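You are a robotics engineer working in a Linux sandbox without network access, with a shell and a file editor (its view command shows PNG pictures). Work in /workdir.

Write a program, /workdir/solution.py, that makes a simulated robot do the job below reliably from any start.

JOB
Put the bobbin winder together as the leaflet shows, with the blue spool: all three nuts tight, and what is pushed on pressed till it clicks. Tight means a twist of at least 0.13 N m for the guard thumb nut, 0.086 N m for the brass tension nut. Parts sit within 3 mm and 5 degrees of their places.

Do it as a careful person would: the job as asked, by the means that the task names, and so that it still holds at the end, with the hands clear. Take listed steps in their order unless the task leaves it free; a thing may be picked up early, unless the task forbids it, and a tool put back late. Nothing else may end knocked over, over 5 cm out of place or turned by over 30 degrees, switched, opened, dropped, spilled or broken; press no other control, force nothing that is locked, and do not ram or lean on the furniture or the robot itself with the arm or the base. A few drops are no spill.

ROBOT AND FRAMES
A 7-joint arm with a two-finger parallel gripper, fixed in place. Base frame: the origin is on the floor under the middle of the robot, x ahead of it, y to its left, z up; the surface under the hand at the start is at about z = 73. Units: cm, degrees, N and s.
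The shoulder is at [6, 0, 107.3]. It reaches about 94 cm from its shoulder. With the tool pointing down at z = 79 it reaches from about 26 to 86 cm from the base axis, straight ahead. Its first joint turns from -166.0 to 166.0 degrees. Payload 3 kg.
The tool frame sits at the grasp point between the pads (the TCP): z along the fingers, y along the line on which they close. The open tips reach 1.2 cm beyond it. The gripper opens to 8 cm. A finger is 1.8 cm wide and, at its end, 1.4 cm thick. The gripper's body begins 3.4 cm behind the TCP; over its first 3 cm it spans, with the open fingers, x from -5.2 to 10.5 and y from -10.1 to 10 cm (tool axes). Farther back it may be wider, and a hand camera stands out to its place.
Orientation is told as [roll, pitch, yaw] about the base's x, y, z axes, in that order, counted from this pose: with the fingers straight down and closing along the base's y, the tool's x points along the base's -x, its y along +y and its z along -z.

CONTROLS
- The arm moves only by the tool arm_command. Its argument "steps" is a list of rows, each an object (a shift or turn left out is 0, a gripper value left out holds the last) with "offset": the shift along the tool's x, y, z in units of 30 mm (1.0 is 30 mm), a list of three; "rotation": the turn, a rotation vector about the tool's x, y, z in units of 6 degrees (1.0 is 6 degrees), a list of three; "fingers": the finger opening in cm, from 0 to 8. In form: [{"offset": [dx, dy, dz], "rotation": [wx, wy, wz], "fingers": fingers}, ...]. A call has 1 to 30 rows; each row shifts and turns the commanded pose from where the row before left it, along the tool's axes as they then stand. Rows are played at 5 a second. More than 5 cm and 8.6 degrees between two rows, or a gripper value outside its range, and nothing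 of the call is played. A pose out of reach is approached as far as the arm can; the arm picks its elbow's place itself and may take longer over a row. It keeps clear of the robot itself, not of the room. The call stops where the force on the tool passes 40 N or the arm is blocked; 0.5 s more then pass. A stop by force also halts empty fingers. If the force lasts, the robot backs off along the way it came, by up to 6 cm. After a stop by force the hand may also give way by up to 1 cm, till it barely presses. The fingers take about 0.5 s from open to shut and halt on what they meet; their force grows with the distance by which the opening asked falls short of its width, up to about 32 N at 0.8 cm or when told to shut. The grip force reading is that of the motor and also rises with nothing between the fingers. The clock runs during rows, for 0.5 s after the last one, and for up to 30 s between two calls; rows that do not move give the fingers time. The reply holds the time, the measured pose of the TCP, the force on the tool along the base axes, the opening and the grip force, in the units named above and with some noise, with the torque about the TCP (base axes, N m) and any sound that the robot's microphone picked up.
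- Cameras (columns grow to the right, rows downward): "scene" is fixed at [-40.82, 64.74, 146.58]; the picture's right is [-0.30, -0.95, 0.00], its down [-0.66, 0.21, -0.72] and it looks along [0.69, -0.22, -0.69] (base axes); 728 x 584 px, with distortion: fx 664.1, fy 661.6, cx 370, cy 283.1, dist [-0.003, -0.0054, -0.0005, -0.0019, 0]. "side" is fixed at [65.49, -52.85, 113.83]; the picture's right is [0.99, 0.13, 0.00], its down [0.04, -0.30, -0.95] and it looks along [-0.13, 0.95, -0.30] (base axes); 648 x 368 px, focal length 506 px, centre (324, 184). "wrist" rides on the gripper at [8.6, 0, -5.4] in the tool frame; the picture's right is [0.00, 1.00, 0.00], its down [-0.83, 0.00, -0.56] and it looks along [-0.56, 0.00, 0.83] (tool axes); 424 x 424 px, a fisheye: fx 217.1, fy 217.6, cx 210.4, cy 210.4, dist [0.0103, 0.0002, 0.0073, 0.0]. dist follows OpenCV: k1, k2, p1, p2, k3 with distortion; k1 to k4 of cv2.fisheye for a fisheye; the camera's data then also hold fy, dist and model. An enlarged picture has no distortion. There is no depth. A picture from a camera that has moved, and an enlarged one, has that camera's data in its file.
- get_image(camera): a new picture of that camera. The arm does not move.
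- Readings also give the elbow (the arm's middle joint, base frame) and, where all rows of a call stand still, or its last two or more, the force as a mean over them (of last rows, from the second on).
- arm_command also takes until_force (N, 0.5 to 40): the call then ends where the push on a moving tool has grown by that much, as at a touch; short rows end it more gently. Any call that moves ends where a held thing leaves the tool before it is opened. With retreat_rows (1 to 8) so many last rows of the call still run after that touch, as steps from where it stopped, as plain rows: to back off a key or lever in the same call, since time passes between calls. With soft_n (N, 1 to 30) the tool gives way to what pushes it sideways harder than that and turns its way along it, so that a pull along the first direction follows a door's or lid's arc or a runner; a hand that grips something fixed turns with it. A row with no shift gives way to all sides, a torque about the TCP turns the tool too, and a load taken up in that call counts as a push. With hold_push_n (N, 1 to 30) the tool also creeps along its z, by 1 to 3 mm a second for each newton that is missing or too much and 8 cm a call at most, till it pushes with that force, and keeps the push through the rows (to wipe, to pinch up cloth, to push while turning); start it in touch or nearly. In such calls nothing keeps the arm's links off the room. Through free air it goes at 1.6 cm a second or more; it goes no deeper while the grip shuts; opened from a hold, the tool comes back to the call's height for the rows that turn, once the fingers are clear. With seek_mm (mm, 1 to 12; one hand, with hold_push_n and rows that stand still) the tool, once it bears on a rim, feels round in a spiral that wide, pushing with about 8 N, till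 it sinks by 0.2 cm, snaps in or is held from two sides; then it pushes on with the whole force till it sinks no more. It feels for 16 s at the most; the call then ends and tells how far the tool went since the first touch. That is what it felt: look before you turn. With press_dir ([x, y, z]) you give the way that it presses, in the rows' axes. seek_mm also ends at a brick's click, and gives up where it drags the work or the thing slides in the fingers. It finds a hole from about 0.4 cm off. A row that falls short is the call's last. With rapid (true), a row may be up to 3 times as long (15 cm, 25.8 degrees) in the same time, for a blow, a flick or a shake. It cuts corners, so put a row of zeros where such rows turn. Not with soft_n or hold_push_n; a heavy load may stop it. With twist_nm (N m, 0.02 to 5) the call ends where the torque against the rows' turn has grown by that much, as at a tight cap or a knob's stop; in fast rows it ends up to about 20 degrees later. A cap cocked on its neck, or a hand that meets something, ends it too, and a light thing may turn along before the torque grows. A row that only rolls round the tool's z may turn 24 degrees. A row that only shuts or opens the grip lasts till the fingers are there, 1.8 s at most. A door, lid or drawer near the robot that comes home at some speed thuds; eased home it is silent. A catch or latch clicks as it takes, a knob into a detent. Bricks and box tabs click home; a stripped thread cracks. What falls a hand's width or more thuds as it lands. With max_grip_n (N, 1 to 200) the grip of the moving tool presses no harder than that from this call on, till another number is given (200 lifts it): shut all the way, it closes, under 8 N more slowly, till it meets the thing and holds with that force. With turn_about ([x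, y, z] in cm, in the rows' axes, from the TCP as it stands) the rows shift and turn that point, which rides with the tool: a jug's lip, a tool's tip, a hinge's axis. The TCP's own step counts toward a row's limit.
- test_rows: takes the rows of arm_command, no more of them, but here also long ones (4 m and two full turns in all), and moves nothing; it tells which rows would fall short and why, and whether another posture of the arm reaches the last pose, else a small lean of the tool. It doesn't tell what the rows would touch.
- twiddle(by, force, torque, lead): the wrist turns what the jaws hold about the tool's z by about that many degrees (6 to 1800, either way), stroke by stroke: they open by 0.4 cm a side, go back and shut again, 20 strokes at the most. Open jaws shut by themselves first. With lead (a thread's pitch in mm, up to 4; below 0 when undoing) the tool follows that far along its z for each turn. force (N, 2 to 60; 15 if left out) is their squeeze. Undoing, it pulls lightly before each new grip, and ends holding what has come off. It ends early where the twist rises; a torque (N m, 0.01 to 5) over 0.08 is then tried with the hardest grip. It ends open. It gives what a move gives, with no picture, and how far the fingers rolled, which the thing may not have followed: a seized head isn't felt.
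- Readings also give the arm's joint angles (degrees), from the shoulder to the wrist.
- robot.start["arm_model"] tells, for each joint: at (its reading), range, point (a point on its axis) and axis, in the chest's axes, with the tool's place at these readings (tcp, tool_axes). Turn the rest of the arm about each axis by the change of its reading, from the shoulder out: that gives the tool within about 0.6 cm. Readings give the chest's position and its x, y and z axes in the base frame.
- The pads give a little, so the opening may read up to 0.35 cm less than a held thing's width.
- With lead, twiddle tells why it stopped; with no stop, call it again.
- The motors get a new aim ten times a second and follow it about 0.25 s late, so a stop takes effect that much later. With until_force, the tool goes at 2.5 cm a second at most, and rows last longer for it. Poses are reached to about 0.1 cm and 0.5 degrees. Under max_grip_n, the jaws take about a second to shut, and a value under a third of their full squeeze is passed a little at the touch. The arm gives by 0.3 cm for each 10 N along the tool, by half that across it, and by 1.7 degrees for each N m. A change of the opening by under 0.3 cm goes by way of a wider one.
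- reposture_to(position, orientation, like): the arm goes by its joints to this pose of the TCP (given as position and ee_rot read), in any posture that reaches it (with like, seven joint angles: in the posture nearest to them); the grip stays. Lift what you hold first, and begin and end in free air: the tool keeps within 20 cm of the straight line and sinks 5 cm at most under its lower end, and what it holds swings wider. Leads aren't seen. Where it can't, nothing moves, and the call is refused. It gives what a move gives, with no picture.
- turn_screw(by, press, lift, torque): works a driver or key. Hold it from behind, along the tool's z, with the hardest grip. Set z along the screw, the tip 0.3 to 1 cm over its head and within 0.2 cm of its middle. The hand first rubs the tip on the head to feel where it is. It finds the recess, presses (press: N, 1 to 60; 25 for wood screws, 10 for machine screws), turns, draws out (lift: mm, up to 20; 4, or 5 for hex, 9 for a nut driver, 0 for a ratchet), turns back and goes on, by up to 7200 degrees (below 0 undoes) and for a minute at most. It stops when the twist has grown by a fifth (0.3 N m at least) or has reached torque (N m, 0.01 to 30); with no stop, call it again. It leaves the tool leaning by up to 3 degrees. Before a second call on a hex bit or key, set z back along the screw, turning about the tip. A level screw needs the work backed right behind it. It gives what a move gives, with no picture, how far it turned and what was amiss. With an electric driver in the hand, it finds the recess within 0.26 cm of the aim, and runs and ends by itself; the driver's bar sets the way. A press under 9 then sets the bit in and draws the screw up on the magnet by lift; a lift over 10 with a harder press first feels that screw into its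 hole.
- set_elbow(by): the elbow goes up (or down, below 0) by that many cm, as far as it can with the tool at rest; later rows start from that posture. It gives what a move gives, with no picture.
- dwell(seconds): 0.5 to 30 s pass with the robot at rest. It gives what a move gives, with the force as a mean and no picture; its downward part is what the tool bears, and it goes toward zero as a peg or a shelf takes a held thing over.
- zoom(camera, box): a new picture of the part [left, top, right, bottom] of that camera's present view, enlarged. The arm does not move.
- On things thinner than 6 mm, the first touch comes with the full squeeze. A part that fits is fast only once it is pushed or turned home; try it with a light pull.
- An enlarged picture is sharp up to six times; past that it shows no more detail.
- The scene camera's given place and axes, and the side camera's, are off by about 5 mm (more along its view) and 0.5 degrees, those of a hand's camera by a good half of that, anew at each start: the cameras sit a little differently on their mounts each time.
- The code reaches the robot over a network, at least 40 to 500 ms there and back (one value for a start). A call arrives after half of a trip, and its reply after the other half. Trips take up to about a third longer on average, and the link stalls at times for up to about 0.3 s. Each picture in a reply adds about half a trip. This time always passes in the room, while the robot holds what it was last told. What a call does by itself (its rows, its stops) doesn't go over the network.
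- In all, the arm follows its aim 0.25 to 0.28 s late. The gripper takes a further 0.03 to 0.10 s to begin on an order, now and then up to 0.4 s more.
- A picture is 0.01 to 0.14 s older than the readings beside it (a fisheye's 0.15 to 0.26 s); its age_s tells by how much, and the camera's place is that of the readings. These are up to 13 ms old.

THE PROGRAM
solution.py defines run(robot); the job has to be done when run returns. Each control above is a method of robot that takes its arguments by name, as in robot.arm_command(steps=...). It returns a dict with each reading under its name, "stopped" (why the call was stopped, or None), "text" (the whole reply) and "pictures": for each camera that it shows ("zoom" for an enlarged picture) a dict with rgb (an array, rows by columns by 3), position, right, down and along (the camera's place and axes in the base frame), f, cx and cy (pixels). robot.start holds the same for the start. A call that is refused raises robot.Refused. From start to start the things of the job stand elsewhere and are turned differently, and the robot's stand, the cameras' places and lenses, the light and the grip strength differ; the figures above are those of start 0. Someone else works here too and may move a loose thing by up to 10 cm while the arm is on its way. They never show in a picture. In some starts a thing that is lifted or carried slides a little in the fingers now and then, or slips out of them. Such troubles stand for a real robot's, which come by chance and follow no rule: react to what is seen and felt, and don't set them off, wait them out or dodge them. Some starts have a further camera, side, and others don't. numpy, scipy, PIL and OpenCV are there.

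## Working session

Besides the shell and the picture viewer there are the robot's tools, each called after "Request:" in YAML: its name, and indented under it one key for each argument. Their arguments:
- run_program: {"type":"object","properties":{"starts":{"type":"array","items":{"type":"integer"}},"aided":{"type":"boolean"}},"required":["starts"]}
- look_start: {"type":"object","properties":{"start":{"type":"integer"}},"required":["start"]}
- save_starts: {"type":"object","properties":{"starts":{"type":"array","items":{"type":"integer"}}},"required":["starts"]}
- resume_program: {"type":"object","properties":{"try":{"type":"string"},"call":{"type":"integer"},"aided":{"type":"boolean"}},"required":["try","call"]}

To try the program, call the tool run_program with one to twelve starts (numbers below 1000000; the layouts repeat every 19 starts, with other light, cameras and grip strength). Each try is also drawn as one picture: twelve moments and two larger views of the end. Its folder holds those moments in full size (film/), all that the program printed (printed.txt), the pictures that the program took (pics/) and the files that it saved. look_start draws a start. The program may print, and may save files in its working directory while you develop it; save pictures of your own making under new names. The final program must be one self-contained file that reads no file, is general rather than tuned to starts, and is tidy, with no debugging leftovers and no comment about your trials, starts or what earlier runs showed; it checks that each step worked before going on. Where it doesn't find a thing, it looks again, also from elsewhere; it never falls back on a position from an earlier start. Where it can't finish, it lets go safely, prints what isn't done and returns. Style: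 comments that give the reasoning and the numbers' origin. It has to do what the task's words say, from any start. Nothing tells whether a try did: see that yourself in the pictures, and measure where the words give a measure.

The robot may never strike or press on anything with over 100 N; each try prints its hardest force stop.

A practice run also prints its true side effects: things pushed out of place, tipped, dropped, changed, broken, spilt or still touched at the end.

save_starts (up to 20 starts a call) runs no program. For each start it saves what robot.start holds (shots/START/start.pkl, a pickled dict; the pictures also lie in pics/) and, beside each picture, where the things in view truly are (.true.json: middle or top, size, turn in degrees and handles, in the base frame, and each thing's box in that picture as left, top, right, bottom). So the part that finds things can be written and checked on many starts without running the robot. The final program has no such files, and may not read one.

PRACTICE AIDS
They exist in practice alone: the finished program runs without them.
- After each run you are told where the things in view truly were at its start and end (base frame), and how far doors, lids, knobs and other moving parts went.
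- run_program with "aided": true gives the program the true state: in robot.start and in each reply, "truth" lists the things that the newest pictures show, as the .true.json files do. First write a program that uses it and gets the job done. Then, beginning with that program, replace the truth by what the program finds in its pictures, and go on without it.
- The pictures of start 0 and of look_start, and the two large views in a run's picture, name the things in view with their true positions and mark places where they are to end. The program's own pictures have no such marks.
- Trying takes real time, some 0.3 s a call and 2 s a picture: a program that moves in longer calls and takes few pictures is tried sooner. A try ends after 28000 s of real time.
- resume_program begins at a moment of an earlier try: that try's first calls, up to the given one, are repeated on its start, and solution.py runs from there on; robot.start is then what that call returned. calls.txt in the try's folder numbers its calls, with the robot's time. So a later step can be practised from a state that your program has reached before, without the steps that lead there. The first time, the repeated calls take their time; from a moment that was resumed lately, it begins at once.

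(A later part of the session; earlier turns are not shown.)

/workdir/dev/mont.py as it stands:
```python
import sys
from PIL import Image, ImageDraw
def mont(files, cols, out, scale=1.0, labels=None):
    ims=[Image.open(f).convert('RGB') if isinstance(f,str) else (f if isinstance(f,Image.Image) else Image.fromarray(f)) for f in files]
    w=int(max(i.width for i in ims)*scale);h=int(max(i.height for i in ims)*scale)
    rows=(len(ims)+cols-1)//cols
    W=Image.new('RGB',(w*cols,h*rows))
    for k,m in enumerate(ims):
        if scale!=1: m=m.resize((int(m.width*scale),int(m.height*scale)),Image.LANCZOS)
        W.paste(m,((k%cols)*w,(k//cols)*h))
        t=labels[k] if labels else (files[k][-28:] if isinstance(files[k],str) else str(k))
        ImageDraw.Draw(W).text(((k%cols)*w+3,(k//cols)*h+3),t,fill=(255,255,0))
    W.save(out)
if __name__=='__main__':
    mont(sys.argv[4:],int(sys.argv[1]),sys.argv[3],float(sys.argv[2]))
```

View /tmp/a.png

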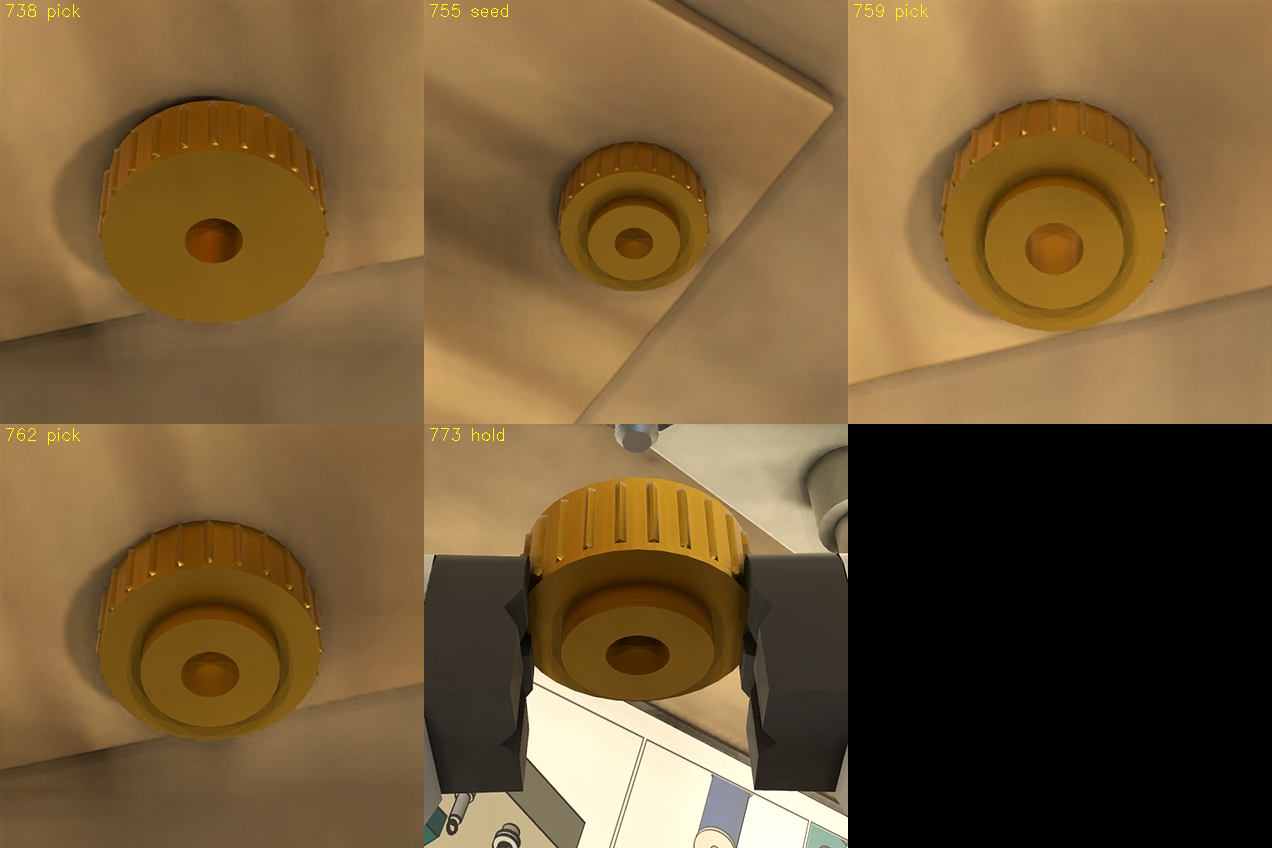

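```bash
cd /workdir && cat src/h_parts.py
```

```text
# ----------------------------------------------------------------------------------------------
# Telling the parts apart.
# ----------------------------------------------------------------------------------------------

# Tints counted from the table's. A colour has a second, paler entry where the light glares on it.
PALETTE = [('grey', -0.8, 0.1), ('grey', -0.42, 0.12), ('grey', -0.15, 0.05), ('grey', 0.15, -0.05),
           ('red', 0.7, 1.1), ('red', 0.35, 0.7), ('brass', 0.9, -0.65), ('brass', 0.1, -0.42),
           ('teal', -1.25, -0.6), ('teal', -0.85, -0.25), ('green', -0.55, -0.95), ('blue', -1.1, 0.62)]


def colour_shares(tint):
    nearest = np.linalg.norm(tint[:, None] - np.array([entry[1:] for entry in PALETTE]), axis=2).argmin(1)
    shares = collections.Counter()
    for entry, count in zip(PALETTE, np.bincount(nearest, minlength=len(PALETTE))):
        shares[entry[0]] += count / max(len(tint), 1)
    return shares


def grown(mask, pixels):
    return np.uint8(cv2.distanceTransform(1 - mask, cv2.DIST_L2, 3) <= max(pixels, 1.0))


class Evidence:
    """A view, and which of its pixels are still to be accounted for by some part. `floor` tells what
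    lies behind each pixel: 0 for wood, 1 and 2 for the winder's decks, -1 for anything else."""

    def __init__(self, view, room, skip=()):
        self.view, self.foreign = view, view.foreign.copy()
        view.blockers = room.solids(skip)
        rows, columns = view.rgb.shape[:2]
        pixels = np.stack(np.meshgrid(np.arange(columns), np.arange(rows)), -1)
        ground = view.on_plane(pixels, room.level)
        self.floor = np.int8(room.on_table(ground, 0.5) & ~room.under_leaflet(ground)) - 1
        self.open = ~self.mask(BODY, room.body)
        for number, (deck, size, fittings) in enumerate(room.decks(), 1):
            face = within(deck, size, view.on_plane(pixels, deck.p[2]), -0.4)
            taken = self.mask(fittings, room.body)
            self.open &= ~taken
            face &= ~taken
            if face.sum() > 200:
                self.open[face], self.floor[face], self.foreign[face] = True, number, view.foreign_to(face)[face]
        self.open &= grown(view.silhouette(finger_shape(view.gap), view.tool), 0.4 * view.scale(view.tool.p)) == 0
        for shape, pose in room.solids([*skip, BODY, *BOARDS, *room.mounted]):
            self.cover(shape, pose)

    def mask(self, shape, pose):
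        if self.view.camera.local(pose(shape.middle))[2] < 1.0:
            return np.zeros(self.floor.shape, bool)
        return grown(self.view.silhouette(shape, pose), min(0.3 * self.view.scale(pose(shape.middle)), 8)) > 0

    def cover(self, shape, pose):
        self.open &= ~self.mask(shape, pose)

    def unexplained(self, floors=(0, 1, 2)):
        return np.where(self.open & np.isin(self.floor, floors), self.foreign, np.float32(np.nan))


class Chip:
    """A small, coarse window of a view round a spot, in which many guesses can be tried quickly."""
    SCALE = 7.0     # pixels to the cm

    def __init__(self, item, spot, half):
        self.view, side = item.view, 2 * round(half * self.SCALE)
        self.zoom = self.SCALE / self.view.scale(spot)
        self.corner = self.view.project(spot) - side / 2 / self.zoom
        signed = cv2.GaussianBlur(np.nan_to_num(item.unexplained() - 0.5), (0, 0), 0.4 / self.zoom)
        matrix = np.column_stack([np.eye(2) * self.zoom, (0.5 - self.corner) * self.zoom - 0.5])
        self.signed = cv2.warpAffine(signed, matrix, (side, side))

    def response(self, shape, pose, shifts):
        """For level shifts of a pose, how much less like wood its silhouette is than a ring round it."""
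        inner = self.view.silhouette(shape, pose, self.corner, self.signed.shape, self.zoom)
        wider = grown(inner, 0.3 * self.SCALE)
        if not 0 < inner.sum() < wider.sum():
            return np.zeros(shifts.shape[:2], np.float32)
        x, y, width, height = cv2.boundingRect(wider)
        kernel = inner / np.float32(inner.sum()) - (wider - inner) / np.float32((wider - inner).sum())
        middle = pose(shape.middle)
        moved = (self.view.project(middle + shifts) - self.view.project(middle)) * self.zoom
        pad = int(np.abs(moved).max()) + 1
        around = np.pad(self.signed, pad)[y:y + height + 2 * pad, x:x + width + 2 * pad]
        scores = cv2.matchTemplate(around, kernel[y:y + height, x:x + width], cv2.TM_CCORR)
        return cv2.remap(scores, np.float32(moved + pad), None, cv2.INTER_LINEAR)


def slide(chips, shape, pose, slack):
    """The pose within `slack` of the given one whose silhouette does best, with its score."""
    ticks = np.linspace(-slack, slack, 21)
    shifts = np.stack([*np.meshgrid(ticks, ticks), np.zeros((len(ticks),) * 2)], -1)
    scores = sum(chip.response(shape, pose, shifts) for chip in chips) / len(chips)
    cell = np.unravel_index(scores.argmax(), scores.shape)
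    return float(scores[cell]), pose.shifted(shifts[cell])


def sharpest(views, point):
    return [view for view in views if view.scale(point) > max(other.scale(point) for other in views) / 2]


def likeness(evidence, kind, pose):
    """How well a part at a pose accounts for the pictures, up to 1: by its silhouette against the wood,
    by its edges and by its colour. None if too little of it would be in sight."""
    cover, spill, tints_seen, shades, best_share, sight = [], [], [], [], 0.0, 0.0
    for item in evidence:
        view = item.view
        inner = view.silhouette(kind.shape, pose)
        shown = (inner > 0) & item.open
        if shown.sum() < max(0.3 * inner.sum(), 12):
            continue
        sight = max(sight, shown.sum() / inner.sum())
        width = 2 * round(0.25 * view.scale(pose.p)) + 1
        ring = cv2.dilate(inner, np.ones((width, width))) > inner
        cover.append(item.foreign[shown])
        spill.append(item.foreign[ring & item.open & (item.floor >= 0)])
        shades.append(view.shade[shown].mean())
        tints_seen.append(view.tint[shown][::max(1, shown.sum() // 200)])
        best_share = max(best_share, colour_shares(tints_seen[-1])[kind.colour])
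    if sight < 0.4:
        return None
    spill = np.concatenate(spill)
    silhouette = np.concatenate(cover).mean() - spill.sum() / max(len(spill), 1)
    shares, shade = colour_shares(np.vstack(tints_seen)), np.mean(shades)
    wrong = 1 - sum(shares[colour] for colour in {'grey', kind.colour})
    flaws = wrong + 0.3 * max(0.0, 1 - best_share / 0.1) + max(0.0, kind.shades[0] - shade, shade - kind.shades[1])
    edges = agreement(sharpest([item.view for item in evidence], pose.p), kind.shape, pose)[0]
    return 0.4 * silhouette + 0.6 * edges - flaws


@functools.cache
def toppling(shape):
    """For each whole degree of tilt, the tilt at which a round part comes to rest when it is let go there."""
    z0, z1, r0, r1 = shape.pieces[:, 2:].T
    z = np.concatenate([z0, z1]) - np.average((z0 + z1) / 2, weights=(z1 - z0) * (r0 + r1) ** 2)
    angles = np.radians(np.arange(181))[:, None]
    heights = (np.concatenate([r0, r1]) * np.sin(angles) - z * np.cos(angles)).max(1)      # of its centre of mass
    lower = np.array([min(range(max(tilt - 4, 0), min(tilt + 5, 181)), key=heights.__getitem__) for tilt in range(181)])
    for _ in range(8):
        lower = lower[lower]
    return lower


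def resting_tilts(shape):
    if len(shape.boxes):
        return [0, 180]
    return sorted({0} | {tilt for tilt, count in collections.Counter(toppling(shape).tolist()).items() if count > 12})


TIPPINGS = np.array([turn(slope * heading(a)) for slope in (0, 3, 5, 7, 10, 14, 19, 25, 32) for a in range(0, 360, 15)])


def settled(room, shape, pose):
    """Tips an upright part the way that brings its middle lowest, as when one side is up on a board's edge."""
    middle = pose(shape.middle)
    rim = pose(shape.points[::len(shape.points) // 80 + 1]) - middle
    points = flat(middle) + rim @ TIPPINGS.transpose(0, 2, 1)
    heights = (room.ground(points) - points[..., 2]).max(1)
    R = TIPPINGS[heights.argmin()] @ pose.R
    return Pose(flat(middle) + Z * heights.min() - R @ shape.middle, R)


def guesses(room, kind, spot, eye, propped):
    """The ways in which a part could rest where the eye sees a spot: by itself, or `propped` up by something."""
    shape, poses, tilts = kind.shape, [], resting_tilts(kind.shape)
    if propped:
        tilts = [12, 25] if kind.symmetry == 1 else [tilt for tilt in range(20, 170, 15) if shape.squat or 50 < tilt < 130]
    around = np.clip(shape.radius, 1.5, 2.0) * np.array([heading(a) for a in range(0, 360, 45)])
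    for tilt, spin in itertools.product(tilts, (0, 90) if kind.symmetry == 1 and propped else (90,)):
        if kind.reversible and tilt > 100:
            continue
        turns = (8 if kind.symmetry == 1 else 1) if tilt % 180 == 0 else 8 if kind.reversible and tilt == 90 else 16
        for yaw in np.arange(turns) * 22.5:
            pose = Pose((0, 0, 0), turn(Z * yaw) @ turn(Y * tilt) @ turn(Z * spin))
            pose = pose.shifted(flat(spot - pose(shape.middle)) - Z * shape.lowest(pose))
            # A tall part shows beyond its foot.
            nearer = flat(eye - spot) * (pose(shape.middle)[2] - 0.7) / (eye[2] - spot[2])
            for by in [0 * X] + [nearer] * int(norm(nearer) > 0.8):
                poses += [pose.shifted(by + Z * z) for z in np.unique(room.ground(spot + by + around)) if abs(z - spot[2]) < 2.6]
                if tilt == 0 and shape.squat:
                    tipped = [settled(room, shape, pose.shifted(by + more)) for more in [0 * X, *around[::2] / 3]]
                    poses += [pose for pose in tipped if pose.tilt > 1]
    return poses + [perch for perch in room.perches(kind) + room.pins(kind) if norm(flat(perch.p - spot)) < 3.0]


def at_rest(shape, pose):
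    return any(abs(pose.tilt - tilt) <= 2 for tilt in resting_tilts(shape))


def oddness(room, kind, pose):
    """What speaks against a pose: a squat part seldom leaves its foot, and none floats, sinks into the
    ground or stands where a peg or socket does."""
    if any(norm(perch.p - pose.p) < 0.5 for perch in room.perches(kind) + room.pins(kind)):
        return 0.0
    points = pose(kind.shape.points)
    gap = (points[:, 2] - room.ground(points)).min()
    cores = np.array([flat(perch.p) + Z * (room.level + BOARD_HEIGHT + 0.3) for perch in room.perches()])
    taken = kind.shape.distance(pose.local(cores)).min() < 0.2
    return 0.12 * (kind.shape.squat and pose.tilt > 45) + 0.4 * np.clip(abs(gap) - 0.25, 0, 0.6) + 0.25 * taken


def spins(kind, pose):
    """The poses that a part's outline hardly tells from this one, but its edges do: the post's eye any way
    round; the guard end for end, and slid by as much as takes its large hole for the same."""
    if kind.symmetry == 1:
        return [pose.shifted(pose.R[:, 0] * slid).turned(pose.axis * by) for by in (0, 180) for slid in (0, -1, 1, -2, 2)]
    return [pose.turned(pose.axis * by) for by in range(0, 180, 30 if kind.symmetry else 180)]


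def recognise(evidence, room, kinds, spot):
    """For the kinds of part that could be at a spot: {kind: (likeness, pose)}."""
    evidence = [item for item in evidence if item.view.inside(item.view.project(spot), 3)]
    if not evidence:
        return {}
    views, chips = [item.view for item in evidence], [Chip(item, spot, 10.0) for item in evidence]
    eye = np.mean([view.camera.p for view in views], 0)
    results = {}

    def offer(kind, pose, handicap=0.0):
        pose = fit(views, kind.shape, pose, SETTLING if at_rest(kind.shape, pose) else LEANING, 0.3)
        pose = fit(sharpest(views, spot), kind.shape, pose, RESTING, 0.12)      # far views may be 1 mm off
        mark = (likeness(evidence, kind, pose) or 0.0) - oddness(room, kind, pose) - handicap
        if mark > results.get(kind, (0.0,))[0]:
            results[kind] = mark, pose

    def search(propped, most):
        slid = [(*slide(chips, kind.shape, pose, 2.0), kind) for kind in kinds
                for pose in guesses(room, kind, spot, eye, propped)]
        least, tried = max([0.15] + [score - 0.3 for score, _, _ in slid]), collections.defaultdict(list)
        for _, pose, kind in sorted(((score - oddness(room, kind, pose), pose, kind) for score, pose, kind in slid
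                                     if score > least), key=lambda guess: -guess[0]):
            shape = kind.shape
            if len(tried[kind]) == most or any(norm(pose.p - other.p) < 0.35 + 0.2 * shape.size
                                               and angle_between(pose.axis, other.axis) < (4 if pose.tilt < 20 else 25)
                                               for other in tried[kind]):
                continue
            tried[kind].append(pose)
            if kind.symmetry == 1 or 45 < pose.tilt < 135:      # a long outline needs a finer yaw than the guesses have
                pose = max((slide(chips, shape, pose.turned(Z * yaw, pose(shape.middle)), 0.8)
                            for yaw in np.arange(-12, 13, 3)), key=lambda slid: slid[0])[1]
            for way in spins(kind, pose):
                offer(kind, way, 0.04 * propped)

    search(False, 3 if len(kinds) > 2 else 8)
    for kind in sorted(results, key=lambda kind: -results[kind][0])[:2]:
        if results[kind][0] < 0.65:     # it may have been caught by the edge of its shadow
            pose = results[kind][1]
            for by in (X, -X, Y, -Y):
                offer(kind, pose.shifted(by * min(0.6, 0.2 * kind.shape.size)))
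    if len(kinds) <= 2 and all(mark < 0.65 for mark, _ in results.values()):
        search(True, 8)
    return results


SETTLING, LEANING = (1.0, 1.0, 0.03, 1.0, 1.0, 20.0), (1.0, 1.0, 0.1, 10.0, 10.0, 20.0)


def seeds(evidence, room, middle, half):
    """Where the pictures show something that no known thing accounts for: (spot, extent) of each patch."""
    views, patches = [item.view for item in evidence], []
    floors = [(Plan(views, middle, half), room.level + 1.0)]
    floors += [(Plan(views, deck.p, 16.0), deck.p[2] + 0.5) for deck, _, _ in room.decks()]
    for floor, (plan, z) in enumerate(floors):
        layer = plan.draw([item.unexplained([floor]) for item in evidence], z, 0.0)
        # Fill the parts' bores, then wipe out the thin shadows along the boards' edges.
        layer = cv2.morphologyEx(layer, cv2.MORPH_CLOSE, np.ones((3, 3)))
        layer = cv2.morphologyEx(layer, cv2.MORPH_OPEN, cv2.getStructuringElement(cv2.MORPH_CROSS, (3, 3)))
        layer = cv2.GaussianBlur(layer, (0, 0), 1.0)
        count, labels = cv2.connectedComponents(np.uint8(layer > 0.3))
        depth = cv2.GaussianBlur(cv2.distanceTransform(np.uint8(labels > 0), cv2.DIST_L2, 5), (0, 0), 1.0)
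        for label in range(1, count):
            inside = labels == label
            points, weights = plan.points[inside], depth[inside]
            if layer[inside].sum() * CELL ** 2 > 0.45:      # half of what the spring, the smallest part, covers
                spot = points[weights > 0.9 * weights.max()]
                spot = spot[np.linalg.norm(spot - spot.mean(0), axis=1).argmin()]
                patches.append((spot + Z * z, np.linalg.norm(points - spot, axis=1).max()))
    return patches


SEEN = 0.45         # the agreement or likeness of a part that is where it is thought to be; bare wood gives about 0.15
LIKELY = 0.35       # the likeness of one that is partly hidden, but now and then of a board's edge too
```

```bash
cd /workdir && cat src/b_shapes.py; sed -n 95,273p src/c_vision.py
```

```text
class Shape:
    """A thing's form in its own frame, z up: round pieces, boxes and the holes in their faces.

    pieces: (x, y, bottom, top, radius at the bottom, radius at the top)
    boxes:  (x, y, bottom, top, half length, half width)
    holes:  (x, y, z, radius, +1 in an upper face or -1 in a lower one)
    loop:   (z, radius, the wire's radius) of a wire ring that stands on the axis, in the xz plane
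    """

    def __init__(self, pieces=(), boxes=(), holes=(), loop=None, spacing=0.16):
        self.pieces = np.array(pieces, float).reshape(-1, 6)
        self.boxes = np.array(boxes, float).reshape(-1, 6)
        self.holes = np.array(holes, float).reshape(-1, 5)
        self.bounds, self.wire = self.pieces, None
        if loop:        # it hides next to nothing, but it is in the hand's way like a round piece
            z, r, thickness = loop
            points, tangents = circle(0, 0, 0, r, spacing / 2)
            self.wire = points[:, [0, 2, 1]] + Z * z, tangents[:, [0, 2, 1]], thickness
            self.bounds = np.vstack([self.pieces, (0, 0, z - r - thickness, z + r + thickness, r, r)])
        solids = np.vstack([self.bounds, self.boxes])
        self.bottom, self.top = solids[:, 2].min(), solids[:, 3].max()
        self.radius = max([np.hypot(x, y) + max(a, b) for x, y, _, _, a, b in self.pieces]
                          + [np.hypot(abs(x) + a, abs(y) + b) for x, y, _, _, a, b in self.boxes])
        self.middle = Z * (self.bottom + self.top) / 2
        self.squat = self.top - self.bottom < 2.8 * self.radius
        self.size = float(np.hypot(self.radius, (self.top - self.bottom) / 2))

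        ring = np.array([heading(a) for a in range(0, 360, 18)])
        hulls = [np.vstack([(x, y, z0) + r0 * ring, (x, y, z1) + r1 * ring]) for x, y, z0, z1, r0, r1 in self.pieces]
        hulls += [np.array(list(itertools.product((x - a, x + a), (y - b, y + b), (z0, z1))))
                  for x, y, z0, z1, a, b in self.boxes]
        hulls += [self.wire[0]] if loop else []
        self.corners, self.splits = np.vstack(hulls), np.cumsum([len(hull) for hull in hulls[:-1]], dtype=int)

        rims = {(x, y, z, r) for x, y, z0, z1, r0, r1 in self.pieces for z, r in ((z0, r0), (z1, r1))}
        lines = [(*circle(*rim, spacing), 0) for rim in sorted(rims)]
        lines += [(*circle(x, y, z, r, spacing / 2), side) for x, y, z, r, side in self.holes]
        lines += [(*box_edges(*box, 3 * spacing), 0) for box in self.boxes]
        self.points = np.vstack([line[0] for line in lines])
        self.tangents = np.vstack([line[1] for line in lines])
        self.sides = np.concatenate([np.full(len(line[0]), line[2]) for line in lines])

        # The flanks' outlines depend on the eye, so only their heights and radii are laid out here.
        flanks = []
        for x, y, z0, z1, r0, r1 in self.pieces:
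            count = int((z1 - z0) / spacing)
            flanks += [(x, y, z0 + s * (z1 - z0), r0 + s * (r1 - r0), (r1 - r0) / (z1 - z0), side)
                       for s in (np.arange(count) + 0.5) / max(count, 1) for side in (-1, 1)]
        self.flanks = np.array(flanks).reshape(-1, 6)

    def edges(self, eye):
        """Points and tangents of the lines that an eye (in this frame) sees."""
        x, y, z, r, slope, side = self.flanks.T
        dx, dy = eye[0] - x, eye[1] - y
        grazing = (r + slope * (eye[2] - z)) / np.maximum(np.hypot(dx, dy), 1e-6)
        a = np.arctan2(dy, dx) + side * np.arccos(np.clip(grazing, -1, 1))
        outline = np.stack([x + r * np.cos(a), y + r * np.sin(a), z], 1)
        along = np.stack([slope * np.cos(a), slope * np.sin(a), np.ones_like(a)], 1)
        keep = np.abs(grazing) < 1
        facing = self.sides * (eye[2] - self.points[:, 2]) >= 0
        points = np.vstack([self.points[facing], outline[keep]])
        tangents = np.vstack([self.tangents[facing], along[keep]])
        if self.wire:
            middle, along, thickness = self.wire
            aside = cross(along, eye - middle)
            aside *= thickness / np.linalg.norm(aside, axis=1, keepdims=True)
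            points, tangents = np.vstack([points, middle + aside, middle - aside]), np.vstack([tangents, along, along])
        seen = ~self.hides(points, eye)
        return points[seen], tangents[seen]

    def hides(self, points, eye, grow=-0.012):
        """Which points this shape hides from the eye; shrunk a little, it spares its own surface."""
        ray = eye - points
        ray = np.where(np.abs(ray) < 1e-9, 1e-9, ray)
        hidden = np.zeros(len(points), bool)

        def slab(k, low, high):
            a, b = (low - points[:, k:k + 1]) / ray[:, k:k + 1], (high - points[:, k:k + 1]) / ray[:, k:k + 1]
            return np.minimum(a, b), np.maximum(a, b)

        if len(self.pieces):
            x, y, z0, z1, r0, r1 = self.pieces.T
            enter, leave = slab(2, z0 - grow / 4, z1 + grow / 4)
            enter, leave = np.maximum(enter, 0), np.minimum(leave, 1)
            dx, dy, u, v = points[:, :1] - x, points[:, 1:2] - y, ray[:, :1], ray[:, 1:2]
            t = np.clip(-(dx * u + dy * v) / (u * u + v * v), enter, leave)
            r = r0 + (r1 - r0) * np.clip((points[:, 2:] + t * ray[:, 2:] - z0) / (z1 - z0), 0, 1)
            hidden |= ((enter < leave) & (np.hypot(dx + t * u, dy + t * v) < r + grow)).any(1)
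        if len(self.boxes):
            x, y, z0, z1, a, b = self.boxes.T
            spans = [slab(0, x - a - grow, x + a + grow), slab(1, y - b - grow, y + b + grow),
                     slab(2, z0 - grow, z1 + grow)]
            enter = np.maximum(np.max([s[0] for s in spans], 0), 0)
            hidden |= (enter < np.minimum(np.min([s[1] for s in spans], 0), 1)).any(1)
        return hidden

    def distance(self, points):
        """How far points (in this frame) are outside the shape; below 0 inside it."""
        px, py, pz = (points[..., k, None] for k in range(3))
        nearest = np.full(points.shape[:-1], np.inf)
        if len(self.bounds):
            x, y, z0, z1, r0, r1 = self.bounds.T
            out = [np.hypot(px - x, py - y) - np.maximum(r0, r1), np.maximum(z0 - pz, pz - z1)]
            nearest = np.minimum(nearest, corner_distance(out).min(-1))
        if len(self.boxes):
            x, y, z0, z1, a, b = self.boxes.T
            out = [np.abs(px - x) - a, np.abs(py - y) - b, np.maximum(z0 - pz, pz - z1)]
            nearest = np.minimum(nearest, corner_distance(out).min(-1))
        return nearest

    def lowest(self, pose):
        """The height of the shape's lowest point at a pose."""
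        return float(pose(np.vstack([self.corners, self.points[self.sides != 0]]))[:, 2].min())


def corner_distance(outside):
    """The distance from a solid, given how far a point is outside each of its square faces."""
    worst = np.maximum.reduce(outside)
    return np.where(worst > 0, np.sqrt(sum(np.maximum(d, 0) ** 2 for d in outside)), worst)


def circle(x, y, z, r, spacing):
    a = np.linspace(0, 2 * np.pi, max(10, int(2 * np.pi * r / spacing)), endpoint=False)
    return (np.stack([x + r * np.cos(a), y + r * np.sin(a), np.full_like(a, z)], 1),
            np.stack([-np.sin(a), np.cos(a), np.zeros_like(a)], 1))


def box_edges(x, y, z0, z1, a, b, spacing):
    middle, half = np.array([x, y, (z0 + z1) / 2]), np.array([a, b, (z1 - z0) / 2])
    points, tangents = [], []
    for k, s, t in itertools.product(range(3), (-1, 1), (-1, 1)):
        count = max(1, int(2 * half[k] / spacing))
        edge = np.tile(np.roll([0.0, s, t], k), (count, 1))
        edge[:, k] = (2 * np.arange(count) + 1) / count - 1
        points.append(middle + edge * half)
        tangents.append(np.tile(np.eye(3)[k], (count, 1)))
    return np.vstack(points), np.vstack(tangents)


def lathe(*steps, at=(0.0, 0.0), start=0.0):
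    """Round pieces stacked on each other; a step is (top, radius) or (top, radius, top radius)."""
    tops = [start] + [step[0] for step in steps]
    return [(*at, bottom, step[0], step[1], step[-1]) for bottom, step in zip(tops, steps)]


def bore(r, bottom, top):
    return [(0, 0, top, r, 1), (0, 0, bottom, r, -1)]


        rays, eye = self.rays(uv), self.camera.p
        return eye + rays * (z - eye[2]) / np.minimum(rays[..., 2:], -1e-3)

    def scale(self, point):
        """Pixels to the cm at a point."""
        return self.f / max(self.camera.local(point)[2], 0.1)

    def inside(self, uv, margin=2):
        return ((uv >= margin) & (uv <= np.array(self.rgb.shape[1::-1]) - 1 - margin)).all(-1)

    def blocked(self, points):
        """Which points the fingers or a known thing hide."""
        eye, hidden = self.camera.p, np.zeros(len(points), bool)
        if not len(points):
            return hidden
        middle = points.mean(0)
        ray, spread = eye - middle, np.linalg.norm(points - middle, axis=1).max()
        for shape, pose in [(finger_shape(self.gap), self.tool), *self.blockers]:
            to = pose(shape.middle) - middle
            if norm(to - ray * min(max(to @ ray / (ray @ ray), 0.0), 1.0)) < spread + shape.size:
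                hidden |= shape.hides(pose.local(points), pose.local(eye), -0.03)
        return hidden

    def silhouette(self, shape, pose, corner=(0, 0), size=None, zoom=1.0):
        """The mask of the pixels that a shape covers, in the whole picture or in a scaled window of it."""
        mask = np.zeros(size or self.rgb.shape[:2], np.uint8)
        uv = np.clip((self.project(pose(shape.corners)) - corner + 0.5) * zoom - 0.5, -2000, 2000)
        for hull in np.split(np.int32(uv * 16), shape.splits):
            cv2.fillConvexPoly(mask, cv2.convexHull(hull), 1, shift=4)
        return mask

    def colours(self, uv):
        uv = np.asarray(uv, np.float32).reshape(len(uv), -1, 2)
        return cv2.remap(self.smooth, uv, None, cv2.INTER_LINEAR, borderMode=cv2.BORDER_REPLICATE)

    def outline(self, shape, pose):
        """The shape's visible edge points: in space, in the picture, and their normals there."""
        points, tangents = shape.edges(pose.local(self.camera.p))
        points, tangents = pose(points), tangents @ pose.R.T
        uv = self.project(points)
        along = self.project(points + 0.01 * tangents) - uv
        length = np.linalg.norm(along, axis=1)
        # A line that points at the camera has no direction in the picture.
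        keep = self.inside(uv) & (length > 0.002 * self.scale(pose.p))
        keep[keep] = ~self.blocked(points[keep])
        normals = along[keep][:, ::-1] * (1, -1) / length[keep, None]
        return points[keep], uv[keep], normals

    def edge_offsets(self, uv, normals, reach):
        """For each point, the offset along its normal to the likeliest edge, and that edge's
        strength from 0 to 1."""
        steps = np.arange(-int(np.ceil(reach)) - 2, int(np.ceil(reach)) + 3)
        line = uv[:, None] + steps[:, None] * normals[:, None]
        aside = 1.5 * normals[:, None, ::-1] * (1, -1)
        profile = (self.colours(line - aside) + self.colours(line) + self.colours(line + aside)) / 3
        slope = (profile[:, 2:] - profile[:, :-2]) / 2 / (profile.mean(1, keepdims=True) + DARK)
        contrast = np.linalg.norm(slope @ CONTRAST.T, axis=2)
        before, here, after = contrast[:, :-2], contrast[:, 1:-1], contrast[:, 2:]
        strength = here ** 2 / (here ** 2 + FAINT ** 2) * ((here >= before) & (here > after))
        liking = np.sqrt(here) * strength * np.exp(-0.5 * (steps[2:-2] / reach) ** 2 * 2)
        rows, best = np.arange(len(uv)), liking.argmax(1)
        a, b, c = before[rows, best], here[rows, best], after[rows, best]
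        return steps[2:-2][best] + np.clip((a - c) / (2 * (a - 2 * b + c) - 1e-9), -0.5, 0.5), strength[rows, best]


DARK = 10.0         # grey levels added before dividing by brightness, so that grain in the dark isn't an edge
FAINT = 0.015       # the relative change per pixel of an edge that counts half; wood grain stays below it
# Brightness and two colour differences; colour counts double because shadows hardly change it.
CONTRAST = np.array([[0.33, 0.34, 0.33], [1.4, -1.4, 0.0], [0.0, -1.2, 1.2]], np.float32)


def tints(rgb):
    """Log ratios of red to blue (warmth) and of both to green (purple); shadows leave them alone."""
    r, g, b = np.moveaxis(np.log(rgb + DARK / 2), -1, 0)
    return np.stack([r - b, r + b - 2 * g], -1)


BOARD_TINT = np.array([0.2, -0.07], np.float32)     # the boards' darkest grain, counted from the table's tint


def off_wood(tint):
    """How far tints are from the range between the table's and the boards'."""
    along = np.clip(tint @ BOARD_TINT / (BOARD_TINT @ BOARD_TINT), 0, 1)
    return np.linalg.norm(tint - along[..., None] * BOARD_TINT, axis=-1)


def strangeness(off_tint, shade):
    """Polished steel mirrors the ground's tint, but is much darker or brighter than a shadow or the grain makes it."""
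    return np.clip(np.maximum((off_tint - 0.07) / 0.1, (np.abs(shade) - 0.22) / 0.2), 0, 1)


def edge_equations(view, shape, pose, reach):
    """One equation for each edge point: gradient . shift of the point = offset, with a weight."""
    points, uv, normals = view.outline(shape, pose)
    if not len(points):
        return np.zeros((0, 3)), np.zeros((0, 3)), np.zeros(0), np.zeros(0)
    offsets, strength = view.edge_offsets(uv, normals, reach)
    camera = view.camera
    q = camera.local(points)
    gradient = np.column_stack([normals, -(normals * q[:, :2]).sum(1) / q[:, 2]]) * view.f / q[:, 2:]
    return points, gradient @ camera.R.T, offsets, strength


def robust_step(jacobian, offsets, strength, scale, stiffness, pull):
    """Least squares that shrugs off stray edges; `stiffness` ties the step to `pull`."""
    step = np.zeros(jacobian.shape[1])
    for tolerance in (2 * scale, scale, scale):
        weight = strength / (1 + ((offsets - jacobian @ step) / tolerance) ** 2) ** 2
        weighted = jacobian.T * weight / max(scale, 1.0) ** 2
        step = np.linalg.solve(weighted @ jacobian + np.diag(stiffness), weighted @ offsets + stiffness * pull)
    return step


FREE = (1.0, 1.0, 1.0, 20.0, 20.0, 20.0)        # how far a fit may go: shifts and turns, in base axes
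UPRIGHT = (1.0, 1.0, 1.0, 1e-3, 1e-3, 20.0)
RESTING = (1.0, 1.0, 1e-4, 1e-3, 1e-3, 20.0)


def fit(views, shape, pose, freedom=FREE, reach=0.2):
    """The pose near the given one at which the shape's edges lie on the pictures' edges."""
    start, stiffness = pose, 1 / np.square(freedom)
    pixels = reach * max(view.scale(pose.p) for view in views)
    for width in [*np.geomspace(max(pixels, 2.5), 2.5, 5), 2.0]:
        parts = [edge_equations(view, shape, pose, width) for view in views]
        points, gradient, offsets, strength = (np.concatenate(part) for part in zip(*parts))
        middle = pose(shape.middle)
        jacobian = np.hstack([gradient, np.radians(cross(points - middle, gradient))])
        pull = np.concatenate([start(shape.middle) - middle, turn_vector(start.R @ pose.R.T)])
        step = robust_step(jacobian, offsets, strength, width / 3, stiffness, pull)
        pose = pose.turned(step[3:], middle).shifted(step[:3])
    return pose


def agreement(views, shape, pose):
    """The share of the shape's edges that the pictures bear out, and how many were in sight. An edge
    counts within about a pixel, or within 0.2 mm in a picture that is sharper than the shapes are true."""
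    marks = []
    for view in views:
        tolerance = max(1.2, 0.02 * view.scale(pose.p))
        _, _, offsets, strength = edge_equations(view, shape, pose, tolerance / 0.6)
        marks += list(strength * np.exp(-0.5 * (offsets / tolerance) ** 2))
    return float(sum(marks) / max(len(marks), 1)), len(marks)


def calibrate(views, shape, pose, reaches):
    """Fits an upright shape and the camera's error on its mount together. The views have to differ in the
    hand's turn and lean, since only that tells the one from the other. Each finds its edges by a fit of its
    own, so that those which happen to agree at first can't outvote the others."""
    lens = views[0].lens
    stiffness = 1 / np.square([2, 2, 2, 1e-3, 1e-3, 20, 0.3, 0.3, 0.3, 0.4, 0.4, 0.4])
    for reach in reaches:
        rows = []
        for view in views:
            own = max((fit([view], shape, pose, RESTING, far) for far in (reach, reach / 2)),
                      key=lambda own: agreement([view], shape, own)[0])
            points, gradient, offsets, strength = edge_equations(view, shape, own, 2.0)
            offsets += (gradient * (points - pose(own.local(points)))).sum(1)
            camera, width = view.camera, max(reach * view.scale(pose.p), 2.0)
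            jacobian = np.hstack([gradient, np.radians(cross(points - pose.p, gradient)), -gradient @ camera.R,
                                  -np.radians(cross(points - camera.p, gradient)) @ camera.R])
            rows.append((jacobian * 2 / width, offsets * 2 / width, strength))
        pull = np.concatenate([np.zeros(6), -lens.error.p, -turn_vector(lens.error.R)])
        step = robust_step(*(np.concatenate(part) for part in zip(*rows)), 0.7, stiffness, pull)
        pose = pose.turned(step[3:6]).shifted(step[:3])
        lens.error = lens.error * Pose(step[6:9], turn(step[9:]))
    return pose


def finger_shape(gap, known={}):
    """The two fingers at an opening, in the tool's frame."""
    gap = round(gap, 2)
    if gap not in known:
        # The task's 1.8 cm by 1.4 cm at the end; the thicker part behind it as the side camera shows it.
        steps = [(0.0, 1.45, -0.95, 0.95, 0.9), (1.1, 2.1, -1.7, -0.95, 0.95), (1.3, 2.65, -3.8, -1.7, 1.05)]
        known[gap] = Shape(boxes=[(0, side * (gap + a + b) / 2, z0, z1, half, (b - a) / 2)
                                  for a, b, z0, z1, half in steps for side in (-1, 1)], spacing=1.0)
    return known[gap]
```

```bash
cd /workdir && cat dev/lib.py dev/replay.py dev/rooms.py dev/data.py | head -150; grep -l "thumb nut.*tilt 1[78]" runs/*/log.txt; grep -n "thumb nut.*tilt 1[78]" runs/*/log.txt | cut -c1-200 | head
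```

```text
import glob,pickle,sys,os
for _f in sorted(glob.glob('/workdir/src/*.py')): exec(compile(open(_f).read(),_f,'exec'))
sys.path.insert(0,'/workdir/dev')
from mont import mont
def tool_of(r): return Pose(r['position'],Rotation.from_euler('xyz',r['ee_rot'],degrees=True).as_matrix()@TOOL_DOWN)
def old_views(run,start):
    st=pickle.load(open(f'/workdir/shots/{start}/start.pkl','rb'))
    lens=Lens(st['pictures']['wrist'],tool_of(st))
    S=pickle.load(open(f'/workdir/runs/{run}/shots.pkl','rb'))
    return {s['name']:View(s,lens,8.0) for s in S if s['name']!='fish'},lens,S[0].get('truth')
def draw(view,items,k=2,crop=None):
    im=cv2.resize(view.rgb,None,fx=k,fy=k,interpolation=cv2.INTER_CUBIC)
    for shape,pose in items:
        _,uv,n=view.outline(shape,pose)
        for u in uv: cv2.circle(im,(int(round(((u[0]+.5)*k-.5)*4)),int(round(((u[1]+.5)*k-.5)*4))),3,(0,255,0),-1,cv2.LINE_AA,2)
    if crop is not None:
        c=(view.project(crop[0])*k).astype(int);h=int(crop[1]*view.scale(crop[0])*k)
        im=cv2.copyMakeBorder(im,h,h,h,h,cv2.BORDER_CONSTANT);c=np.clip(c,0,im.shape[0]-2*h-1)
        im=cv2.resize(im[c[1]:c[1]+2*h,c[0]:c[0]+2*h],(crop[2],crop[2]),interpolation=cv2.INTER_AREA)
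    return im
np.set_printoptions(precision=3,suppress=True,linewidth=160)
def load_view(f,lens=None):
    d=pickle.load(open(f,'rb'));d['rgb']=cv2.imdecode(d['rgb'],1)
    if lens is None:
        lens=Lens.__new__(Lens);lens.given=Pose(*d['given']);lens.error=Pose(*d['error']);lens.wood=d.get('wood',np.zeros(2,np.float32))
    v=View(d,lens,d['gap']);v.d=d;v.tag=d['tag'];v.n=int(os.path.basename(f)[:4]);return v
def load_run(run):
    fs=sorted(glob.glob(f'/workdir/runs/{run}/v/*.pkl'));lens=load_view(fs[-1]).lens
    return [load_view(f,lens) for f in fs],lens
exec(open('/workdir/dev/rooms.py').read())
import time
TAG=[''];VERB=[0]
def log(*a):
    if VERB[0]: print(*a)
def replay(d):
    vs,lens=load_run(d);room=load_room(d,'room0')
    room.loose=Room().loose;room.mounted=[]
    sweep=[v for v in vs if v.tag in ('','survey')];sweep=sweep[:18];close=[v for v in vs if v.tag=='seed']
    sc=Scout.__new__(Scout);sc.room=room;sc.held=None
    class A: tool=Pose((40,40,100))
    sc.arm=A();sc.face=lambda *a,**k:None
    def look(p,half,skip=()):
        v=min(close,key=lambda v:norm(flat(v.d['point']-p)));A.tool=v.tool;return v
    sc.look=look
    t=time.time();sc.identify(sweep,room.table.p,66)
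    print(d,'%.0fs'%(time.time()-t),check_room(room,int(d.split('start')[1])),flush=True)
    return sc
if sys.argv[0].endswith('replay.py'):
    VERB[0]=len(sys.argv)>2
    for d in sorted(glob.glob(f'/workdir/runs/{sys.argv[1]}*/room0.pkl')): replay(d.split('/')[-2])
exec(open('/workdir/dev/data.py').read())
def load_room(d,name='room'):
    r=pickle.load(open(f'/workdir/runs/{d}/{name}.pkl','rb'));room=Room();P=lambda p:None if p is None else Pose(*p)
    room.level=r['level'];room.table,room.leaflet,room.body=P(r['table']),P(r['leaflet']),P(r['body']);room.boards=[P(b) for b in r['boards']]
    room.loose=[Thing(KINDS[k],P(p)) for k,p,l in r['loose']]
    for t,(k,p,l) in zip(room.loose,r['loose']): t.lost=l
    room.mounted=[Thing(KINDS[k],P(p)) for k,p in r['mounted']];room.n=r['n']
    return room
def check_room(room,s):
    T=truth(s);out=[]
    for th in room.loose:
        if th.lost: out.append('LOST '+th.kind.name);continue
        c=[t for t in T if t['kind']==th.kind.name]
        if c:
            t=min(c,key=lambda t:norm(t['centre']-th.middle));e=norm(flat(t['centre']-th.middle));dz=th.middle[2]-room.level+73-t['centre'][2]
            dt=min(abs(th.pose.tilt-t['tilt']),abs(180-th.pose.tilt-t['tilt']) if th.kind.reversible else 999)
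            if e>(.4 if t['tilt']<60 or th.kind.reversible else .8) or abs(dz)>.25 or dt>6: out.append('%s ERR %.1f dz %.1f tilt %d/%d'%(th.kind.name,e,dz,th.pose.tilt,t['tilt']))
    return '; '.join(out)
import json,glob,pickle,os
exec(open('/workdir/dev/lib.py').read())
def survey_dir(s): return f'{13 if s<10 else 14:03d}_start{s}'
def truth(s):
    out={}
    for f in sorted(glob.glob(f'/workdir/shots/{s}/pics/*.true.json')):
        d=json.load(open(f))
        for t in (d if isinstance(d,list) else d.get('things',d)):
            key=(t['name'],tuple(np.round(t.get('middle',t.get('top',[0,0,0])),0)))
            out[key]=t
    return list(out.values())
def ortho(views,z,x0,x1,y0,y1,k=8):
    xs,ys=np.meshgrid(np.arange(x0,x1,1/k),np.arange(y1,y0,-1/k))
    P=np.stack([xs,ys,np.full_like(xs,z)],-1)
    best=np.zeros(xs.shape);img=np.zeros(xs.shape+(3,),np.uint8)
    for v in views:
        uv=v.project(P).astype(np.float32);q=v.camera.local(P)
        w=v.inside(uv)*(q[...,2]>1)/(1+np.linalg.norm(uv-np.array(v.rgb.shape[1::-1])/2,axis=-1)/100)
        im=cv2.remap(v.rgb,uv,None,cv2.INTER_LINEAR)
        m=w>best;img[m]=im[m];best[m]=w[m]
    return img
NAMES={'drive wheel':'drive wheel','motor pulley':'motor pulley','wheel guard':'wheel guard','guard thumb nut':'thumb nut','thread guide post':'guide post','speed knob':'speed knob','empty bobbin':'bobbin','tension disc':'tension disc','tension spring':'spring','brass tension nut':'brass nut','spool pin':'spool pin','felt pad':'felt pad','tall blue spool':'blue spool','spool cap':'spool cap','bobbin winder body':'body'}
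def truth(s):
    out={}
    for f in sorted(glob.glob(f'/workdir/shots/{s%19}/pics/*.true.json')):
        for t in json.load(open(f))['things']: out[(t['name'],tuple(t['centre']))]=dict(t,kind=NAMES.get(t['name'],t['name']))
    return list(out.values())
runs/023_start35/log.txt
runs/023_start35/log.txt:1084:NOTE close thumb nut [34.88 48.89 80.19] tilt 18.5 yaw -53.4 [0.34, 0.23]
runs/023_start35/log.txt:2643:MOVE thumb nut [41.9  41.9  80.51] tilt 179.4 yaw 90.2 r 55.17 (0.3, 1.3) (True, np.int64(165), 35, 0, 0, 0) [53.58 37.46 75.18] tilt 97.5 yaw 180.0
runs/023_start35/log.txt:2646:MEASURE thumb nut [41.94 41.85 80.55] tilt 179.7 yaw 89.0 moved [ 0.04 -0.05  0.04] 0.79
runs/023_start35/log.txt:2650:MEASURE thumb nut [41.91 41.75 80.66] tilt 179.2 yaw 90.7 moved [-0.03 -0.1   0.11] 0.87
```

```bash
cd /workdir && grep -n "^MEASURE.* tilt 1[0-9][0-9]\|^MEASURE.* tilt [5-9][0-9]\." runs/0{19,20,23,24}*/log.txt | grep -v "guide post\|blue spool\|spool pin" | cut -c1-170 | head -70; sed -n 2644,2650p runs/023_start35/log.txt | grep look
```

```text
runs/019_start5/log.txt:185:MEASURE motor pulley [52.84 -6.79 74.76] tilt 90.0 yaw -122.8 moved [ 0.02 -0.01 -0.  ] 0.75
runs/019_start5/log.txt:189:MEASURE motor pulley [52.85 -6.76 74.8 ] tilt 90.0 yaw -123.1 moved [0.   0.02 0.05] 0.8
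runs/019_start5/log.txt:217:MEASURE motor pulley [52.81 -6.94 74.79] tilt 90.1 yaw -122.8 moved [ 0.    0.02 -0.01] 0.75
runs/019_start5/log.txt:221:MEASURE motor pulley [52.8  -6.91 74.84] tilt 90.3 yaw -122.7 moved [-0.    0.02  0.04] 0.78
runs/019_start5/log.txt:258:MEASURE motor pulley [56.28 -7.27 74.78] tilt 90.0 yaw 81.7 moved [-0.08 -0.07 -0.03] 0.96
runs/019_start5/log.txt:262:MEASURE motor pulley [56.3  -7.27 74.79] tilt 90.0 yaw 81.6 moved [0.01 0.01 0.01] 0.92
runs/020_start1/log.txt:1214:MEASURE brass nut [25.67 48.56 78.48] tilt 90.4 yaw -47.2 moved [-0.07  0.07 -0.03] 0.88
runs/020_start1/log.txt:1218:MEASURE brass nut [25.64 48.54 78.52] tilt 90.6 yaw -47.2 moved [-0.03 -0.03  0.04] 0.72
runs/020_start10/log.txt:147:MEASURE drive wheel [47.19 25.86 76.56] tilt 131.9 yaw 51.1 moved [ 0.03 -0.04  0.1 ] 0.29
runs/020_start10/log.txt:191:MEASURE drive wheel [47.03 25.62 77.11] tilt 157.7 yaw -162.2 moved [-0.01  0.   -0.07] 0.47
runs/020_start10/log.txt:195:MEASURE drive wheel [46.97 25.69 76.8 ] tilt 152.0 yaw -166.5 moved [-0.06  0.07 -0.31] 0.52
runs/020_start6/log.txt:777:MEASURE motor pulley [57.85 44.95 78.21] tilt 89.7 yaw 132.5 moved [ 0.11 -0.02 -0.  ] 0.43
runs/020_start6/log.txt:809:MEASURE motor pulley [57.83 44.73 78.21] tilt 89.7 yaw 128.9 moved [ 0.08 -0.02 -0.  ] 0.38
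runs/020_start9/log.txt:990:MEASURE speed knob [60.93 44.02 74.86] tilt 178.8 yaw 97.2 moved [-0.02  0.03 -0.01] 0.72
runs/020_start9/log.txt:994:MEASURE speed knob [60.93 44.04 74.85] tilt 179.0 yaw 100.7 moved [ 0.    0.02 -0.02] 0.72
runs/020_start9/log.txt:1021:MEASURE speed knob [60.85 25.03 75.19] tilt 90.8 yaw 15.6 moved [ 0.06  0.02 -0.03] 0.76
runs/020_start9/log.txt:1025:MEASURE speed knob [60.83 25.07 75.13] tilt 88.9 yaw 15.7 moved [-0.02  0.04 -0.06] 0.73
runs/023_start13/log.txt:187:MEASURE motor pulley [42.24 52.81 78.18] tilt 90.0 yaw -157.6 moved [-0.   -0.02 -0.03] 0.8
runs/023_start13/log.txt:191:MEASURE motor pulley [42.24 52.79 78.23] tilt 90.4 yaw -157.2 moved [-0.01 -0.02  0.05] 0.8
runs/023_start13/log.txt:218:MEASURE motor pulley [52.21 38.82 73.99] tilt 90.0 yaw 174.7 moved [-0.03  0.04 -0.01] 0.79
runs/023_start13/log.txt:222:MEASURE motor pulley [52.25 38.82 73.97] tilt 90.1 yaw 173.8 moved [ 0.04  0.01 -0.01] 0.74
runs/023_start13/log.txt:302:MEASURE motor pulley [42.99 51.14 78.65] tilt 178.8 yaw 145.9 moved [ 0.03 -0.04 -0.01] 0.97
runs/023_start13/log.txt:306:MEASURE motor pulley [42.98 51.14 78.65] tilt 178.7 yaw 147.4 moved [-0.01 -0.    0.01] 0.91
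runs/023_start13/log.txt:333:MEASURE motor pulley [53.1  37.71 74.  ] tilt 90.1 yaw -120.5 moved [-0.01  0.   -0.02] 0.86
runs/023_start13/log.txt:337:MEASURE motor pulley [53.09 37.72 74.03] tilt 90.2 yaw -120.4 moved [-0.01  0.01  0.03] 0.82
runs/023_start34/log.txt:236:MEASURE motor pulley [48.38 56.84 78.64] tilt 179.8 yaw 128.4 moved [ 0.01 -0.02 -0.01] 0.9
runs/023_start34/log.txt:240:MEASURE motor pulley [48.36 56.85 78.64] tilt 179.1 yaw 129.4 moved [-0.02  0.    0.01] 0.91
runs/023_start34/log.txt:273:MEASURE motor pulley [54.13 34.86 74.75] tilt 90.1 yaw 89.6 moved [-0.02 -0.08 -0.01] 0.97
runs/023_start34/log.txt:277:MEASURE motor pulley [54.13 34.91 74.76] tilt 90.3 yaw 88.5 moved [-0.    0.05  0.  ] 0.89
runs/023_start35/log.txt:146:MEASURE drive wheel [43.05 49.96 75.63] tilt 127.7 yaw -59.1 moved [-0.   -0.12 -0.01] 0.74
runs/023_start35/log.txt:150:MEASURE drive wheel [43.02 49.93 75.69] tilt 127.7 yaw -59.2 moved [-0.03 -0.04  0.06] 0.69
runs/023_start35/log.txt:181:MEASURE drive wheel [43.47 53.01 75.63] tilt 128.1 yaw 14.5 moved [-0.09  0.07 -0.02] 0.64
runs/023_start35/log.txt:185:MEASURE drive wheel [43.47 53.01 75.69] tilt 128.9 yaw 14.7 moved [0.   0.   0.06] 0.83
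runs/023_start35/log.txt:215:MEASURE drive wheel [45.22 52.63 75.55] tilt 127.4 yaw -24.2 moved [-0.16 -0.02 -0.01] 0.39
runs/023_start35/log.txt:220:MEASURE drive wheel [44.86 52.52 75.65] tilt 126.9 yaw -35.3 moved [ 0.02 -0.    0.02] 0.68
runs/023_start35/log.txt:247:MEASURE drive wheel [48.45 45.69 75.41] tilt 89.2 yaw 164.6 moved [-0.07  0.12 -0.04] 0.65
runs/023_start35/log.txt:251:MEASURE drive wheel [48.44 45.67 75.44] tilt 89.5 yaw 164.6 moved [-0.   -0.02  0.04] 0.67
runs/023_start35/log.txt:2646:MEASURE thumb nut [41.94 41.85 80.55] tilt 179.7 yaw 89.0 moved [ 0.04 -0.05  0.04] 0.79
runs/023_start35/log.txt:2650:MEASURE thumb nut [41.91 41.75 80.66] tilt 179.2 yaw 90.7 moved [-0.03 -0.1   0.11] 0.87
runs/023_start35/log.txt:2676:MEASURE thumb nut [53.69 37.82 74.96] tilt 89.9 yaw -60.3 moved [ 0.03 -0.06 -0.02] 0.81
runs/023_start35/log.txt:2680:MEASURE thumb nut [53.66 37.79 75.02] tilt 89.9 yaw -60.2 moved [-0.03 -0.03  0.06] 0.81
   #2062 look pick [41.9  41.89 79.86] 2.28
   #2065 look pick [41.94 41.85 79.9 ] 2.28
```

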